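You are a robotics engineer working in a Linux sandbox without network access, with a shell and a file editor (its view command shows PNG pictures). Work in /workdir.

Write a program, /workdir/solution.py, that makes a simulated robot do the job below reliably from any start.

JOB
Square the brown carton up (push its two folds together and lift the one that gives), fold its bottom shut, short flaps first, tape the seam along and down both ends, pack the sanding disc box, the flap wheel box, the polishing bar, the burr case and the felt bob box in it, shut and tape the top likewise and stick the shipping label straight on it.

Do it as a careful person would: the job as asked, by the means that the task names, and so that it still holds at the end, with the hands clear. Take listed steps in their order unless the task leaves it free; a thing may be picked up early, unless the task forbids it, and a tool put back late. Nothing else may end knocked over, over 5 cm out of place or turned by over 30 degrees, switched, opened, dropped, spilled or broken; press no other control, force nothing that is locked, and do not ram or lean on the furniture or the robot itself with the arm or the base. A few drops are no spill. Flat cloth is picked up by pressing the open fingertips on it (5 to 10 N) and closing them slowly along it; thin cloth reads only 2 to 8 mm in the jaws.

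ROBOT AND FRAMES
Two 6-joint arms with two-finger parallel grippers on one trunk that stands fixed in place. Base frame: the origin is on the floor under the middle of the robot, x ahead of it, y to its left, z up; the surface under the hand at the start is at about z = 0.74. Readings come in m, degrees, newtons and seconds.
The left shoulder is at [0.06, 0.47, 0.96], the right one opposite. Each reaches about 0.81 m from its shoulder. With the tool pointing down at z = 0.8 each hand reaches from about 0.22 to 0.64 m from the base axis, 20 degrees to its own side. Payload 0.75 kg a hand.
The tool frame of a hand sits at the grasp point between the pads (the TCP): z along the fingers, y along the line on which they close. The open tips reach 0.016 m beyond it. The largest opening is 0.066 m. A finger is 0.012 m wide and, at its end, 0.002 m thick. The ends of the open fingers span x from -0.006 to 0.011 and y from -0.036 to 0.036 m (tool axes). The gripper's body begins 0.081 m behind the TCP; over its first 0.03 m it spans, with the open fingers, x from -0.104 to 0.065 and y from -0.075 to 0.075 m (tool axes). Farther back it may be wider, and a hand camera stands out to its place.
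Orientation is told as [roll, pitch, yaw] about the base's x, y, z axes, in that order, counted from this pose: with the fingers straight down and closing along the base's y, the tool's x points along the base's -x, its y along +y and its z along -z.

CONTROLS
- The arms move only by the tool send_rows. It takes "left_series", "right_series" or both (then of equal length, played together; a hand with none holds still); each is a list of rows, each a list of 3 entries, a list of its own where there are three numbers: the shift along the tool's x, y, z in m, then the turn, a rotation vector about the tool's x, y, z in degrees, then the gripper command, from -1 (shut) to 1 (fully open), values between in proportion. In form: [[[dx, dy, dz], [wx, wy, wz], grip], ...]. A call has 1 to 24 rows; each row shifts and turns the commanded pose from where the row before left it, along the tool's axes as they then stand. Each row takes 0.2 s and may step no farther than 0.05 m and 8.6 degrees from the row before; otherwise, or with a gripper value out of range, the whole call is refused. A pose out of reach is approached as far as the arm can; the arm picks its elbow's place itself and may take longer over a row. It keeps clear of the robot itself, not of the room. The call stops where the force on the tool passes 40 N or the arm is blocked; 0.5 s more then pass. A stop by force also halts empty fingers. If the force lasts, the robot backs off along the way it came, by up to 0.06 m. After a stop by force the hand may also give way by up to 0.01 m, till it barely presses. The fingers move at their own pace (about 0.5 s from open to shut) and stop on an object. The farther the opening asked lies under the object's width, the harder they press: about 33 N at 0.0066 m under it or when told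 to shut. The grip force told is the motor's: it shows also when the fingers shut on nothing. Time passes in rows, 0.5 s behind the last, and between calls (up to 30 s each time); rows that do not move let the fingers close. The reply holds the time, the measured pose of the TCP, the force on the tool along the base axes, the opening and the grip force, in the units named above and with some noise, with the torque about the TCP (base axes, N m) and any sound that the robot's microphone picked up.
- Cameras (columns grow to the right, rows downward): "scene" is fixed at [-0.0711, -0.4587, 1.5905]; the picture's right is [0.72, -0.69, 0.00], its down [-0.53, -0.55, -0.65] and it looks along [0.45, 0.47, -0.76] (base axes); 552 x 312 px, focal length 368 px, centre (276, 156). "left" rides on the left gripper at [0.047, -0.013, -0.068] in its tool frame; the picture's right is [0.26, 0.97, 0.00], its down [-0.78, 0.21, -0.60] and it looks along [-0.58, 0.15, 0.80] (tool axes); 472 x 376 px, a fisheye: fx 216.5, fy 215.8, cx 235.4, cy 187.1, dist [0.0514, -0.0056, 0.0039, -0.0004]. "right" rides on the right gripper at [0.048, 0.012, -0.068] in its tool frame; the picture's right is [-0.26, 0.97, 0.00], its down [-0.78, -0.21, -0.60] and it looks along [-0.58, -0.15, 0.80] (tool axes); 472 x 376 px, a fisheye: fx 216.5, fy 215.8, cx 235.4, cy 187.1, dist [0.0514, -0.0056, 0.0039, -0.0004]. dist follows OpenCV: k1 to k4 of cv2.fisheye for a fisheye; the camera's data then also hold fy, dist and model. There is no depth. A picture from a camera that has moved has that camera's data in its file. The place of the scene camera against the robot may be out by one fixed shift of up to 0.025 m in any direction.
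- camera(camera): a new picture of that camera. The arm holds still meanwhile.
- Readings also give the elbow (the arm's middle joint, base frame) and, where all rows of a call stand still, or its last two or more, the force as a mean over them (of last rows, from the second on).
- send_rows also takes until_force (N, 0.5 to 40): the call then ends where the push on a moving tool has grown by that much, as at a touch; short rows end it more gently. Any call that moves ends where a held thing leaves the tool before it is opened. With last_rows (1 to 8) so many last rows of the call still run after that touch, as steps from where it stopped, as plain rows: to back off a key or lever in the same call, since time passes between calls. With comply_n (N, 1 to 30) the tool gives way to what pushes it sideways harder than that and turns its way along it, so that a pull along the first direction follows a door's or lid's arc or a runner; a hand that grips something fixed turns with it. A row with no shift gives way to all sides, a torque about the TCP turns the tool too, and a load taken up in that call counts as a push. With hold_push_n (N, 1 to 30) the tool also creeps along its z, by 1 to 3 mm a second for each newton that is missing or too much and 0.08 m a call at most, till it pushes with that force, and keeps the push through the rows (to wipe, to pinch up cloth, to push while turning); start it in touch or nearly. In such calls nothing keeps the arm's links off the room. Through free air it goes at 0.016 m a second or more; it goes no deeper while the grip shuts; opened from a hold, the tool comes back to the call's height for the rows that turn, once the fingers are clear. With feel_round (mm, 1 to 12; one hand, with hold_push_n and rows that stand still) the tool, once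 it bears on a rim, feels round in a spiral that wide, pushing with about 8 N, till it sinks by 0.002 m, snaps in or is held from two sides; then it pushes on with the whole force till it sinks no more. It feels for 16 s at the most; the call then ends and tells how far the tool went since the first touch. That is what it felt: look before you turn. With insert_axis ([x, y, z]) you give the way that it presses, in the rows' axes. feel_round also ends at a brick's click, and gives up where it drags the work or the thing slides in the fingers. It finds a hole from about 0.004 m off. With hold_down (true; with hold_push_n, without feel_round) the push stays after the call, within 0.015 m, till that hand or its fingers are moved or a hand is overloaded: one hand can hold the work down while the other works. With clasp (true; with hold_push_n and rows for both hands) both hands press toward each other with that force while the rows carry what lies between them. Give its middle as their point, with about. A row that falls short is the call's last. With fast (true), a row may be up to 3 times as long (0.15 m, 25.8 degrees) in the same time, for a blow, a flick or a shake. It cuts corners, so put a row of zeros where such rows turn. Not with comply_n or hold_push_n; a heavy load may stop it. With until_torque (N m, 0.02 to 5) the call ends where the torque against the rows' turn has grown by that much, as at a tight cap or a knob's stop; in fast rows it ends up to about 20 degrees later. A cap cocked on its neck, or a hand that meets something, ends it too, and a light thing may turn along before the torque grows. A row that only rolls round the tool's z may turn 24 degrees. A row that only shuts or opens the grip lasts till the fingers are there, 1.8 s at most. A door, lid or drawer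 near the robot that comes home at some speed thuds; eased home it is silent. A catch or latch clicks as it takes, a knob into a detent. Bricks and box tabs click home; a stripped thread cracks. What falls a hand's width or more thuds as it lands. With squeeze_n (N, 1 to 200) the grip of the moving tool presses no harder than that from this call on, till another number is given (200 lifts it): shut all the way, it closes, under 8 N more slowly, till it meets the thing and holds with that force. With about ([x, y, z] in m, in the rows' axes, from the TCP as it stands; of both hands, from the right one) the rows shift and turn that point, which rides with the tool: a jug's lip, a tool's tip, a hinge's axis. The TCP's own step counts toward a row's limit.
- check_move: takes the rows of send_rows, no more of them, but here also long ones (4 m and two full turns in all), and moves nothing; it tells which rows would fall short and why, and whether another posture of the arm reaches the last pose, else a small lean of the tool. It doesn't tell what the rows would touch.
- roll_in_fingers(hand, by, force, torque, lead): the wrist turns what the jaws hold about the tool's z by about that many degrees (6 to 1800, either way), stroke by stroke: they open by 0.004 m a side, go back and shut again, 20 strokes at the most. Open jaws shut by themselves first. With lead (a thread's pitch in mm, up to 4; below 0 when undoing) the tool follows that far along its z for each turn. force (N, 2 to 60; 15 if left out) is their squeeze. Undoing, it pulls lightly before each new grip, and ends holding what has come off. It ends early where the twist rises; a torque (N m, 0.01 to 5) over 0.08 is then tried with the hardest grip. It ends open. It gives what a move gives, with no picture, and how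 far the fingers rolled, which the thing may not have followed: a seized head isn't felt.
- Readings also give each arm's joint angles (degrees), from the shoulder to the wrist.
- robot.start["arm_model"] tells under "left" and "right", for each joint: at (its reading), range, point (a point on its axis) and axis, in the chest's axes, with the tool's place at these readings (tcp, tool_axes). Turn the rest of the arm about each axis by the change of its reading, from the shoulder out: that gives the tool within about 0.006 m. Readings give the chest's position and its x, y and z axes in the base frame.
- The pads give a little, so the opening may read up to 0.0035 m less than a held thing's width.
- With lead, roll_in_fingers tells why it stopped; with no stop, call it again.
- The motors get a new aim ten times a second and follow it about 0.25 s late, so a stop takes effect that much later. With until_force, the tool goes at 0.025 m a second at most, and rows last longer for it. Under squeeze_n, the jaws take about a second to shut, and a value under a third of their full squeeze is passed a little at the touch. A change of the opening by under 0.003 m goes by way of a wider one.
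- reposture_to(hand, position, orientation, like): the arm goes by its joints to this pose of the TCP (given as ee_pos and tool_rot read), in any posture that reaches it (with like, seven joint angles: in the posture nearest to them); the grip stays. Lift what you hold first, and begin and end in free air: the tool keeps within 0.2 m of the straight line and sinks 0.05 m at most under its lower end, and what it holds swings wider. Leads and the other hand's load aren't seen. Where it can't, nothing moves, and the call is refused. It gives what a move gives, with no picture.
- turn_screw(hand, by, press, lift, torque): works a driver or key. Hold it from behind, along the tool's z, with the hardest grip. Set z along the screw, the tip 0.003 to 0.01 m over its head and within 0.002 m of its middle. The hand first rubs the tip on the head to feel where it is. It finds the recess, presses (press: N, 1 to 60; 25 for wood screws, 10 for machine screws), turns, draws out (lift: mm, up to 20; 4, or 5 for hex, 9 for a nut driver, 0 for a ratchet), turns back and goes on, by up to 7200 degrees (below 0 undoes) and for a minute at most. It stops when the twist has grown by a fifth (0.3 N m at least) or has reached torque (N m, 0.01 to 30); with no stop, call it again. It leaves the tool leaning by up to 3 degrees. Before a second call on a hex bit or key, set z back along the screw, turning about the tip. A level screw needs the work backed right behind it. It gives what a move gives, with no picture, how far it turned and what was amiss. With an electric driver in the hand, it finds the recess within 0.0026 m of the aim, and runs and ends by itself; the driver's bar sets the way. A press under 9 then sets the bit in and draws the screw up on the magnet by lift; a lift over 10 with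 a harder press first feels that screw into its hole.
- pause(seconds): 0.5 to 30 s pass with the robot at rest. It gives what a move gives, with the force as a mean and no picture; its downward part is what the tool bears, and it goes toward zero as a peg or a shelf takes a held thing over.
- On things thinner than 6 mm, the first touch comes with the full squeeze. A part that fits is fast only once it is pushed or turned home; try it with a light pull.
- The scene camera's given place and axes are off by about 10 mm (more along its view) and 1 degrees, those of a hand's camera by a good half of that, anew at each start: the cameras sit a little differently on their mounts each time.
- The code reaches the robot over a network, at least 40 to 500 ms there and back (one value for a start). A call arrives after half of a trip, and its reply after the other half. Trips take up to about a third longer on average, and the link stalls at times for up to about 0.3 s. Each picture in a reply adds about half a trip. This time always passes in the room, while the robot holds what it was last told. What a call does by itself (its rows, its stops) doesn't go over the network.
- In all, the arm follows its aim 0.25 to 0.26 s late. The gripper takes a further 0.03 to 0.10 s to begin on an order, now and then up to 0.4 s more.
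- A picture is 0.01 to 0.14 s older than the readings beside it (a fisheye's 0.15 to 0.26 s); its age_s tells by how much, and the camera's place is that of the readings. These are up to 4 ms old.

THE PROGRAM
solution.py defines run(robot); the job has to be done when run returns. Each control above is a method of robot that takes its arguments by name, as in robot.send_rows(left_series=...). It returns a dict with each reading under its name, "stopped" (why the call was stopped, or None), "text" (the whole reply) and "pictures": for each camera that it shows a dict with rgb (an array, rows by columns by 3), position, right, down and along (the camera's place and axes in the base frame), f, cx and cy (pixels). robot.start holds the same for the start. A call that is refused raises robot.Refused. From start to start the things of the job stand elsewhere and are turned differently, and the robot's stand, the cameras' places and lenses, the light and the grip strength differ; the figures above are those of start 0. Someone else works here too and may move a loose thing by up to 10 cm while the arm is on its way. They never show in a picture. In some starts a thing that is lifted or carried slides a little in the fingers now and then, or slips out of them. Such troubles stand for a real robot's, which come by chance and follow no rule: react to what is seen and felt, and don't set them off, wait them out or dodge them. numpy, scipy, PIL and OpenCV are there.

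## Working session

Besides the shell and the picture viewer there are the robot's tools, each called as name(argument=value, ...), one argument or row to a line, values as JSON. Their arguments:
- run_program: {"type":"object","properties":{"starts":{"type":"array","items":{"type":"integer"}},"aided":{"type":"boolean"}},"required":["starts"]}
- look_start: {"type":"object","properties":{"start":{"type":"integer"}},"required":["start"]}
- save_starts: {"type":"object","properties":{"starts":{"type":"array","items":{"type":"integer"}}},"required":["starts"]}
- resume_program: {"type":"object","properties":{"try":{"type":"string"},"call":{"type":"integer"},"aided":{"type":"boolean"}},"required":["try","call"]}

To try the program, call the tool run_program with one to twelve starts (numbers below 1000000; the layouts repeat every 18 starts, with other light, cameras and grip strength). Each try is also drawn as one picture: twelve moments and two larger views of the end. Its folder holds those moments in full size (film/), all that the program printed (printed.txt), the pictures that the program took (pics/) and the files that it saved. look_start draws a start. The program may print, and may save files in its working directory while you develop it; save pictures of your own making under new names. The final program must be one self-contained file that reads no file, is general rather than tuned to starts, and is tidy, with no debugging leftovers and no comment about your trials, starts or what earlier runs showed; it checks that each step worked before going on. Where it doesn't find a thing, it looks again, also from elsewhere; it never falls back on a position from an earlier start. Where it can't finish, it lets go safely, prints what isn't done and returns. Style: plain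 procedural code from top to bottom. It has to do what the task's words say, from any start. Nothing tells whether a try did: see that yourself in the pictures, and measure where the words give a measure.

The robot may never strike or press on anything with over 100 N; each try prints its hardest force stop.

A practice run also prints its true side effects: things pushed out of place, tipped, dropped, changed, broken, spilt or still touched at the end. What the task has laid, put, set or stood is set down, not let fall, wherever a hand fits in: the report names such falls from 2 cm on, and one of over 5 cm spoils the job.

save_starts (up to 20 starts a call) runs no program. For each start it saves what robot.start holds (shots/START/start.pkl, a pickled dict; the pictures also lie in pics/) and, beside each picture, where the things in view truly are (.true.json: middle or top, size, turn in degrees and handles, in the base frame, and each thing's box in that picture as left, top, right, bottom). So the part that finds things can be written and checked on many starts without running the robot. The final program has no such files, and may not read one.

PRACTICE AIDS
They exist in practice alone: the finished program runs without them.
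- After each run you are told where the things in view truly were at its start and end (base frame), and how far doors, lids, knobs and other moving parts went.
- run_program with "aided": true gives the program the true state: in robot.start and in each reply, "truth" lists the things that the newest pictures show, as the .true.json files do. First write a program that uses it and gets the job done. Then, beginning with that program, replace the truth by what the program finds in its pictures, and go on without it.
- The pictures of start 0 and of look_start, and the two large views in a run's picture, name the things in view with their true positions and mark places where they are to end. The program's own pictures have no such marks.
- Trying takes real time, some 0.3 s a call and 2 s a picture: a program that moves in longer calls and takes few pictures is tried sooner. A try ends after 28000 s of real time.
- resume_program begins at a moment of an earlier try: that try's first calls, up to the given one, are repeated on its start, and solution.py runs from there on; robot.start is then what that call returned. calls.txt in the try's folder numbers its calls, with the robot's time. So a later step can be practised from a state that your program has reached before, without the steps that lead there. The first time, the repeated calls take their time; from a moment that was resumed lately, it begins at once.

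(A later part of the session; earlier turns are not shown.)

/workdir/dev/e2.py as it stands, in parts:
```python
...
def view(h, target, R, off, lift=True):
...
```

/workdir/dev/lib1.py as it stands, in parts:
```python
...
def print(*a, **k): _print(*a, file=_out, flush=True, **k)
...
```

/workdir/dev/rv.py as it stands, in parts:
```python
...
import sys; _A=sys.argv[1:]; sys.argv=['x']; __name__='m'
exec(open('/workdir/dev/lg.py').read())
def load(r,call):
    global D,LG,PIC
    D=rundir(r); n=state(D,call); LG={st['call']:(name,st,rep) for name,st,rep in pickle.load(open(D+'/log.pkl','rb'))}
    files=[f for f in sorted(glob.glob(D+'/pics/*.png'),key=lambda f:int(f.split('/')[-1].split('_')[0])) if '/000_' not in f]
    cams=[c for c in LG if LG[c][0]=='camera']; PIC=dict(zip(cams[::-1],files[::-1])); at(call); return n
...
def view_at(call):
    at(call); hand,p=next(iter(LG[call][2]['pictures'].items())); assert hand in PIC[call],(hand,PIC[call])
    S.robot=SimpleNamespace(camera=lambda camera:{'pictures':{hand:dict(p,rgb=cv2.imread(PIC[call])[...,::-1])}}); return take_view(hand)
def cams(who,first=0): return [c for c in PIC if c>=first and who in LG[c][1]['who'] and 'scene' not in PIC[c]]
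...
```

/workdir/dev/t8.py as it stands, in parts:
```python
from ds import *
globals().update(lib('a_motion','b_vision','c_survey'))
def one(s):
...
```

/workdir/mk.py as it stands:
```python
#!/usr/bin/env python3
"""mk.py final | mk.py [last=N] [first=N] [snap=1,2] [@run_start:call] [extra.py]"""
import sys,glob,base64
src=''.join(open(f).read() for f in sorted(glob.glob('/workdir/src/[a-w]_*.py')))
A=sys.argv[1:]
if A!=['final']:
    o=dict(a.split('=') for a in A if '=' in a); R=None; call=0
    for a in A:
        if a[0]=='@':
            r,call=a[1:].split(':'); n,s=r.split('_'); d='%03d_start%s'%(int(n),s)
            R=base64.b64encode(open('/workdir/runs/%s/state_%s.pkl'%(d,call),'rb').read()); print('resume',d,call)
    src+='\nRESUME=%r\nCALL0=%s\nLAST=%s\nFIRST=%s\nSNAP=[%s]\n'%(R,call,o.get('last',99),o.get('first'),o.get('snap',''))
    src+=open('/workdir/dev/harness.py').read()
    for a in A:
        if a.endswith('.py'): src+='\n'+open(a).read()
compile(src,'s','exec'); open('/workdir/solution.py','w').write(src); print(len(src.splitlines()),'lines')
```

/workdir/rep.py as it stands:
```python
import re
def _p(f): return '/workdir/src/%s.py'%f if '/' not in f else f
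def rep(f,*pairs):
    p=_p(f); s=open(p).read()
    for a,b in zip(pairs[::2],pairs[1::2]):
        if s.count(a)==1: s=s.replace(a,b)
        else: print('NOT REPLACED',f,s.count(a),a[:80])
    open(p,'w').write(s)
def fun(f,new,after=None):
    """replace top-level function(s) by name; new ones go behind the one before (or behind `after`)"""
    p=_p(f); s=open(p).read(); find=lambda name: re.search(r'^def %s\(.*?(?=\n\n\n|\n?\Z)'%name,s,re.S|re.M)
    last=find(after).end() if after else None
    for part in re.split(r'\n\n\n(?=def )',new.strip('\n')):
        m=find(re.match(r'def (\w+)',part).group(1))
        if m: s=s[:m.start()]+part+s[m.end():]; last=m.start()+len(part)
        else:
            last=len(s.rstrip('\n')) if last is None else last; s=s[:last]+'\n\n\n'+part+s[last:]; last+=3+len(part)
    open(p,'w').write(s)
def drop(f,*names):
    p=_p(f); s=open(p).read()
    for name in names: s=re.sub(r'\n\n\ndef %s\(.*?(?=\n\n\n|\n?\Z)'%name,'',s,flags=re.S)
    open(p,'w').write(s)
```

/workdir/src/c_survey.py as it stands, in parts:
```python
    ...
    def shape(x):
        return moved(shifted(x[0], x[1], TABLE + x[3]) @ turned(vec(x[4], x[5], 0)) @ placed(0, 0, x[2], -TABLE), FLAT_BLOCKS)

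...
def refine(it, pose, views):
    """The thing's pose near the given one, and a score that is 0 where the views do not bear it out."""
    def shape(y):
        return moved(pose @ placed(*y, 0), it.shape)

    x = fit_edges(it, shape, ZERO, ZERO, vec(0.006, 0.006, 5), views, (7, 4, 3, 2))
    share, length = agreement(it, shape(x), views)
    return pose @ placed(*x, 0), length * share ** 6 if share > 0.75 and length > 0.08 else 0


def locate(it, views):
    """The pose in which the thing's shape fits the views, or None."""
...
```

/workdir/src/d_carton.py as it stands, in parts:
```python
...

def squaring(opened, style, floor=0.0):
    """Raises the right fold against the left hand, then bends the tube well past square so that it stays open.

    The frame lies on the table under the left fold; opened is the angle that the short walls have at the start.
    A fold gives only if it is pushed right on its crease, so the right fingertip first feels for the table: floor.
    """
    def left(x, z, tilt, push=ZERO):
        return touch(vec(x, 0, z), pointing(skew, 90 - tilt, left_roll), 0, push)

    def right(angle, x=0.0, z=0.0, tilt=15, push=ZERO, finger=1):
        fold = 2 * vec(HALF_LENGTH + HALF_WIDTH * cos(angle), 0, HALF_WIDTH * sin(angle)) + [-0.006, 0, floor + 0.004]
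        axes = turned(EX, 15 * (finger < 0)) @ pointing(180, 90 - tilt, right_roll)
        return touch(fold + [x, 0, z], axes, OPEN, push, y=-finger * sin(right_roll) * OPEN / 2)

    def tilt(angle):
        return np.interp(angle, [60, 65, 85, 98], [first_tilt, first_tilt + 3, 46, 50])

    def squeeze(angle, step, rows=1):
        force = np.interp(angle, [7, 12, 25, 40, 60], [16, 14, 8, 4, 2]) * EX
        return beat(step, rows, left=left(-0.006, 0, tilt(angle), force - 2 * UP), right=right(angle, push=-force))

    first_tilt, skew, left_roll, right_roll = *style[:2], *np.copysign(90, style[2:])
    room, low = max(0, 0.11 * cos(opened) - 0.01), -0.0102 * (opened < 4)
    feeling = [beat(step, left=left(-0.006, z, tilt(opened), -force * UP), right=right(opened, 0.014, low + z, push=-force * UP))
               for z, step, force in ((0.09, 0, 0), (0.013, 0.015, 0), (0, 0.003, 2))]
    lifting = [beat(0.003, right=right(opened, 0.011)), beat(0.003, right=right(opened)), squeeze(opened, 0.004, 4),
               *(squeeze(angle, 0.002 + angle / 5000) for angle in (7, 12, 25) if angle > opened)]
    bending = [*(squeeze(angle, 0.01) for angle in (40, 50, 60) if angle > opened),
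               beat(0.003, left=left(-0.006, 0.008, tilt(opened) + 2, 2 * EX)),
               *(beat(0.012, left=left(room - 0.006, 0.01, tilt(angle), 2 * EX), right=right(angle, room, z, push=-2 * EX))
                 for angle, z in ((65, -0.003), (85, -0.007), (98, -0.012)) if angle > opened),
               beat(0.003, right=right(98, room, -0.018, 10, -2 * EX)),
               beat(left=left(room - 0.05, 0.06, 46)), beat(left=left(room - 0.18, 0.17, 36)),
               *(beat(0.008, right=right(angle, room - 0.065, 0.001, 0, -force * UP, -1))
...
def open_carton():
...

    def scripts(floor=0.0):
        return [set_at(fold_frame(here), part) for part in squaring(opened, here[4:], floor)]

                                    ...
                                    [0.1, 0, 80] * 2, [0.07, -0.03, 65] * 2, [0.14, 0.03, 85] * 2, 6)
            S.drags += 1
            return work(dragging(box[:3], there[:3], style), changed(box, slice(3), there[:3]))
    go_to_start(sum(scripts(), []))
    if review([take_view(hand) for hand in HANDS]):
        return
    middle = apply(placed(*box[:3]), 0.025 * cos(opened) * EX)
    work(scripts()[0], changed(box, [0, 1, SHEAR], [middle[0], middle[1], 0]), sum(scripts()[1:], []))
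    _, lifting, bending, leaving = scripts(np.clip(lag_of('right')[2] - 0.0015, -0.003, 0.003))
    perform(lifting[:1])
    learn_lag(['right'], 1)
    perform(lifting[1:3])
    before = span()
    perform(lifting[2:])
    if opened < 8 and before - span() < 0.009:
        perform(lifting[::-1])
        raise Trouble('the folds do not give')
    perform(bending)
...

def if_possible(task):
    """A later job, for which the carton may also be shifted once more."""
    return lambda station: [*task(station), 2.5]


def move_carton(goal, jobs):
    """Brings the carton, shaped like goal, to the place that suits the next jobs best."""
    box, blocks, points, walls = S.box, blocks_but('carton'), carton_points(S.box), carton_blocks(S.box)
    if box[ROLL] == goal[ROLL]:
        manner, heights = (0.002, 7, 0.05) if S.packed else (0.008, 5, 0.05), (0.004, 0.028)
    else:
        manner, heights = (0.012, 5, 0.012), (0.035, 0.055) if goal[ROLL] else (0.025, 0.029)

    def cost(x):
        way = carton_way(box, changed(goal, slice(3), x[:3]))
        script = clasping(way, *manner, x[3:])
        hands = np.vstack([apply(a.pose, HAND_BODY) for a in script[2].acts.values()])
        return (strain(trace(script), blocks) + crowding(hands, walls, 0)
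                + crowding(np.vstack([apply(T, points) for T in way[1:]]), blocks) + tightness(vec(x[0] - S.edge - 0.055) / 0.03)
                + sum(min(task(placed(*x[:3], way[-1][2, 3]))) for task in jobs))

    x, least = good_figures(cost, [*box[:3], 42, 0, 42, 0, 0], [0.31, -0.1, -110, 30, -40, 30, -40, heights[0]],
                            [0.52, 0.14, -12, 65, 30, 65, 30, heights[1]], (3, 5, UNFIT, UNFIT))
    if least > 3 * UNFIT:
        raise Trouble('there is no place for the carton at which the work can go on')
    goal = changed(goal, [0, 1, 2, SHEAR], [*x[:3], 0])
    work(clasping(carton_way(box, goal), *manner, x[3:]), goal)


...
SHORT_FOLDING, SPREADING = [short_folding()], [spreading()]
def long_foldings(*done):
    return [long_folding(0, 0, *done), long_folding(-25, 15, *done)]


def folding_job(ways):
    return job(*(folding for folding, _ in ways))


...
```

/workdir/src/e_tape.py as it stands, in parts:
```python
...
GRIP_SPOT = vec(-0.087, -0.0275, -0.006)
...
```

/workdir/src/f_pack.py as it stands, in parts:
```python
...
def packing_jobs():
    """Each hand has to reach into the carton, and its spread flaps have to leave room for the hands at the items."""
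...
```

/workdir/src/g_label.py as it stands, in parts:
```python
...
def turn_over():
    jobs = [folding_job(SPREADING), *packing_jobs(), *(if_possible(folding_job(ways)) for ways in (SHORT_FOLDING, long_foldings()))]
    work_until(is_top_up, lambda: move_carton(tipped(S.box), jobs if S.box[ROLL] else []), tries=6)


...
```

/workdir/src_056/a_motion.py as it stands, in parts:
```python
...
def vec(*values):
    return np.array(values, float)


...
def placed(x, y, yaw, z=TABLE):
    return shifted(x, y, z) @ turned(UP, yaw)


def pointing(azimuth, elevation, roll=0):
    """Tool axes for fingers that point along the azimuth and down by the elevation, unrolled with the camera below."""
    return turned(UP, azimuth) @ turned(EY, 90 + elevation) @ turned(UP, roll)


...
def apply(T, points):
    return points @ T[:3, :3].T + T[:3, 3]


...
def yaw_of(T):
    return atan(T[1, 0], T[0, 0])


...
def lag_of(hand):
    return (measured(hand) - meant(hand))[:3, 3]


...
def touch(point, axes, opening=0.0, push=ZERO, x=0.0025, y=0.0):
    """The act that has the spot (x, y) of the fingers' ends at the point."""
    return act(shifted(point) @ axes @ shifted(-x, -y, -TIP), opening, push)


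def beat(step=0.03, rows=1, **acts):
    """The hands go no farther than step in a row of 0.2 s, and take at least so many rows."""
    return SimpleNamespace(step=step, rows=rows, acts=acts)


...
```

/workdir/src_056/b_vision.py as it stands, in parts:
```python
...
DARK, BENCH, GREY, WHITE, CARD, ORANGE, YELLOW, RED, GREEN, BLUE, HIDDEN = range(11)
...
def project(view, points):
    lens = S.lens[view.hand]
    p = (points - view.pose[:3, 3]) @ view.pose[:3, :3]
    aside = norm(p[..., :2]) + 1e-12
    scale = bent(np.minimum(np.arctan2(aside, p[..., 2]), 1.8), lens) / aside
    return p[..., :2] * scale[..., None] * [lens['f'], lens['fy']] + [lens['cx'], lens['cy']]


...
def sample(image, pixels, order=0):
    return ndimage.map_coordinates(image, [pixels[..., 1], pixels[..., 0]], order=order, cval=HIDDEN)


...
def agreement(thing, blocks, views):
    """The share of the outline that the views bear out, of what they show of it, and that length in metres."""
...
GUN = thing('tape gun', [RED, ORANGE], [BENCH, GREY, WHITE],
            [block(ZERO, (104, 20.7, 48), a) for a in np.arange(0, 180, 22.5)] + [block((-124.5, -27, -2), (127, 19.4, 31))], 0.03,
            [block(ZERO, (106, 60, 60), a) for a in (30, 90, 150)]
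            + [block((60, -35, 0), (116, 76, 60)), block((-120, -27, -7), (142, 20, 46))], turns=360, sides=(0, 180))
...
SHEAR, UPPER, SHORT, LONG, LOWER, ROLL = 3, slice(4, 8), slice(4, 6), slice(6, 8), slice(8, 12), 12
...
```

```bash
cd /workdir && cat > /tmp/e.py <<'E'
import sys; sys.path.insert(0,'/workdir'); sys.path.insert(0,'/workdir/dev')
from rep import *
drop('d_carton','if_possible')
rep('g_label',"*packing_jobs(), *(if_possible(folding_job(ways)) for ways in (SHORT_FOLDING, long_foldings()))]","folding_job(SHORT_FOLDING), *packing_jobs()]")
rep('c_survey',"""    share, length = agreement(it, shape(x), views)
    return pose @ placed(*x, 0), length * share ** 6 if share > 0.75 and length > 0.08 else 0""",
"""    share, length = agreement(it, shape(x), views)
    handle = shape(x)[-1][0][None, :3, 3]
    whole = it is not GUN or any(sample(view.kind, project(view, handle)) == RED for view in views)
    return pose @ placed(*x, 0), length * share ** 6 if whole and share > 0.75 and length > 0.08 else 0""")
rep('d_carton',"""    else:
        manner, heights = (0.012, 5, 0.012), (0.035, 0.055) if goal[ROLL] else (0.025, 0.029)
""","""    elif goal[ROLL]:
        manner, heights = (0.012, 7, 0.012), (0.035, 0.055)
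    else:
        manner, heights = (0.012, 5, 0.012), (0.025, 0.029)
""",
"def squaring(opened, style, floor=0.0):","def squaring(opened, style, floors=(0, 0)):",
"so the right fingertip first feels for the table: floor.","so the fingertips first feel for the table: floors.",
"return touch(vec(x, 0, z), pointing(skew,","return touch(vec(x, 0, floors[0] + z), pointing(skew,",
"floor + 0.004]","floors[1] + 0.004]",
"def scripts(floor=0.0):","def scripts(floors=(0, 0)):","here[4:], floor)]","here[4:], floors)]",
"""    _, lifting, bending, leaving = scripts(np.clip(lag_of('right')[2] - 0.0015, -0.003, 0.003))
""","""    felt = lag_of('left')[2] + 0.0005, lag_of('right')[2] - 0.0015
    _, lifting, bending, leaving = scripts(np.clip(felt, [0, -0.003], 0.003))
""",
"lifting = [beat(0.003, right=right(opened, 0.011)), beat(0.003, right=right(opened)), squeeze(opened, 0.004, 4),",
"lifting = [beat(0.003, left=left(-0.006, 0, tilt(opened)), right=right(opened, 0.011)),\n               beat(0.003, right=right(opened)), squeeze(opened, 0.004, 4),")
E
python /tmp/e.py; cat > /tmp/v.py <<'E'
for r in '56_22 56_5 56_28 56_26'.split():
    load(r,150); out=[]
    for c in sorted(cams('take_gun')):
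        load(r,c); v=view_at(c); P=locate(GUN,[v]) if 'find' in LG[c][1]['who'] else None
        out.append((c,'F%s'%(None if P is None else round(yaw_of(P)))) if 'find' in LG[c][1]['who'] else (c,round(float(refine(GUN,last,[v])[1]),2)))
        if P is not None: last=P
    print(r,out)
E
python dev/rv.py /tmp/v.py; python dev/rv.py dev/unwrap.py "tapes(56,[9,13,19,25,36])"
```

```text
56_22 [(152, 'F15'), (155, 0.5), (158, 0.19), (195, 'FNone'), (200, 'FNone'), (203, 0.53), (206, 0.25), (407, 'F5'), (410, 0.53), (413, 0.38)]
56_5 [(162, 'F2'), (165, 0.29), (168, 0.06), (206, 'F1'), (209, 0.35), (212, 0.06), (254, 'F-1'), (257, 0.39), (260, 0.0)]
56_28 [(158, 'F-1'), (160, 0.33), (163, 0.27)]
56_26 [(151, 'F7'), (154, 0.33), (157, 0.25), (200, 'F8'), (203, 0.34), (206, 0.12), (462, 'F5'), (465, 0.39), (468, 0.16)]
```

View /workdir/view/a.png

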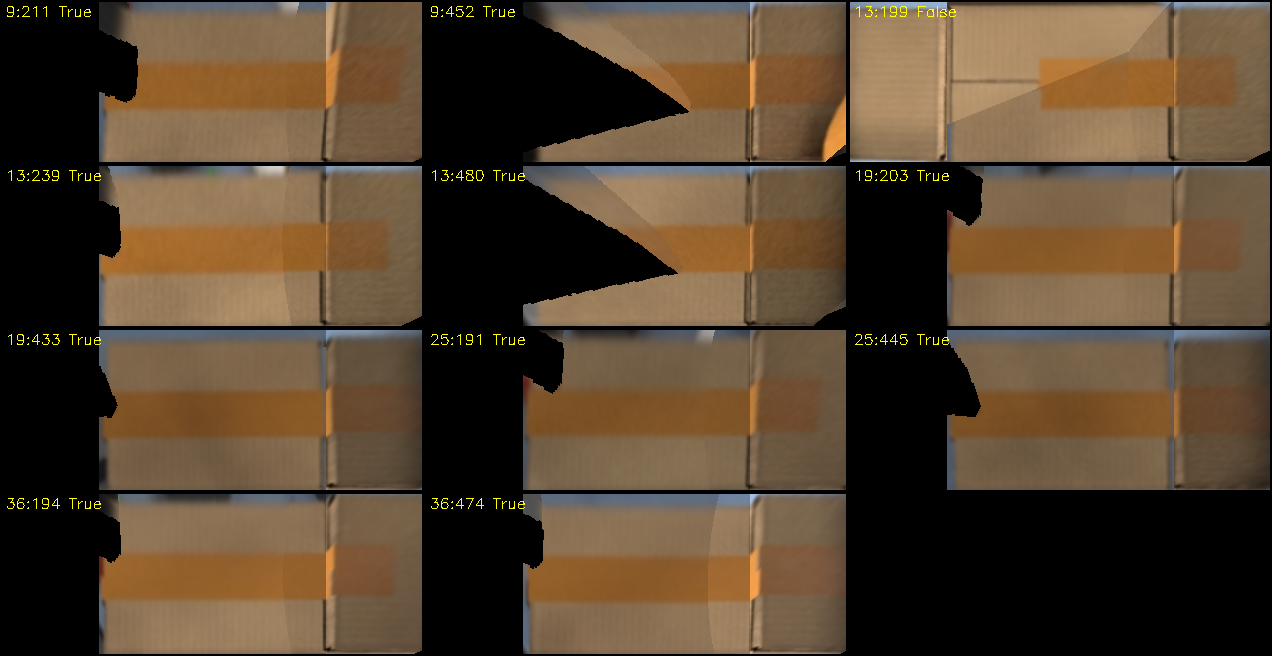

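```bash
cd /workdir && python - <<'E'
import sys; sys.path[:0]=['/workdir','/workdir/dev']
from rep import *
rep('c_survey',"""    handle = shape(x)[-1][0][None, :3, 3]
    whole = it is not GUN or any(sample(view.kind, project(view, handle)) == RED for view in views)
    return pose @ placed(*x, 0), length""","""    pose = pose @ placed(*x, 0)
    whole = it is not GUN or any(sample(view.kind, project(view, apply(pose, GRIP_SPOT[None]))) == RED for view in views)
    return pose, length""")
E
python dev/rv.py /tmp/v.py | head -1; ./mk.py; rm -rf src_056; cp -r src src_057
```

```text
56_22 [(152, 'F15'), (155, 0.5), (158, 0.19), (195, 'FNone'), (200, 'F6'), (203, 0.54), (206, 0.37), (407, 'F5'), (410, 0.53), (413, 0.38)]
2118 linesTraceback (most recent call last):
  File "/workdir/dev/rv.py", line 29, in <module>
    for a in _A: exec(open(a).read() if a.endswith('.py') else a)
                 ~~~~^^^^^^^^^^^^^^^^^^^^^^^^^^^^^^^^^^^^^^^^^^^^
  File "<string>", line 7, in <module>
BrokenPipeError: [Errno 32] Broken pipe
Exception ignored on flushing sys.stdout:
BrokenPipeError: [Errno 32] Broken pipe
```

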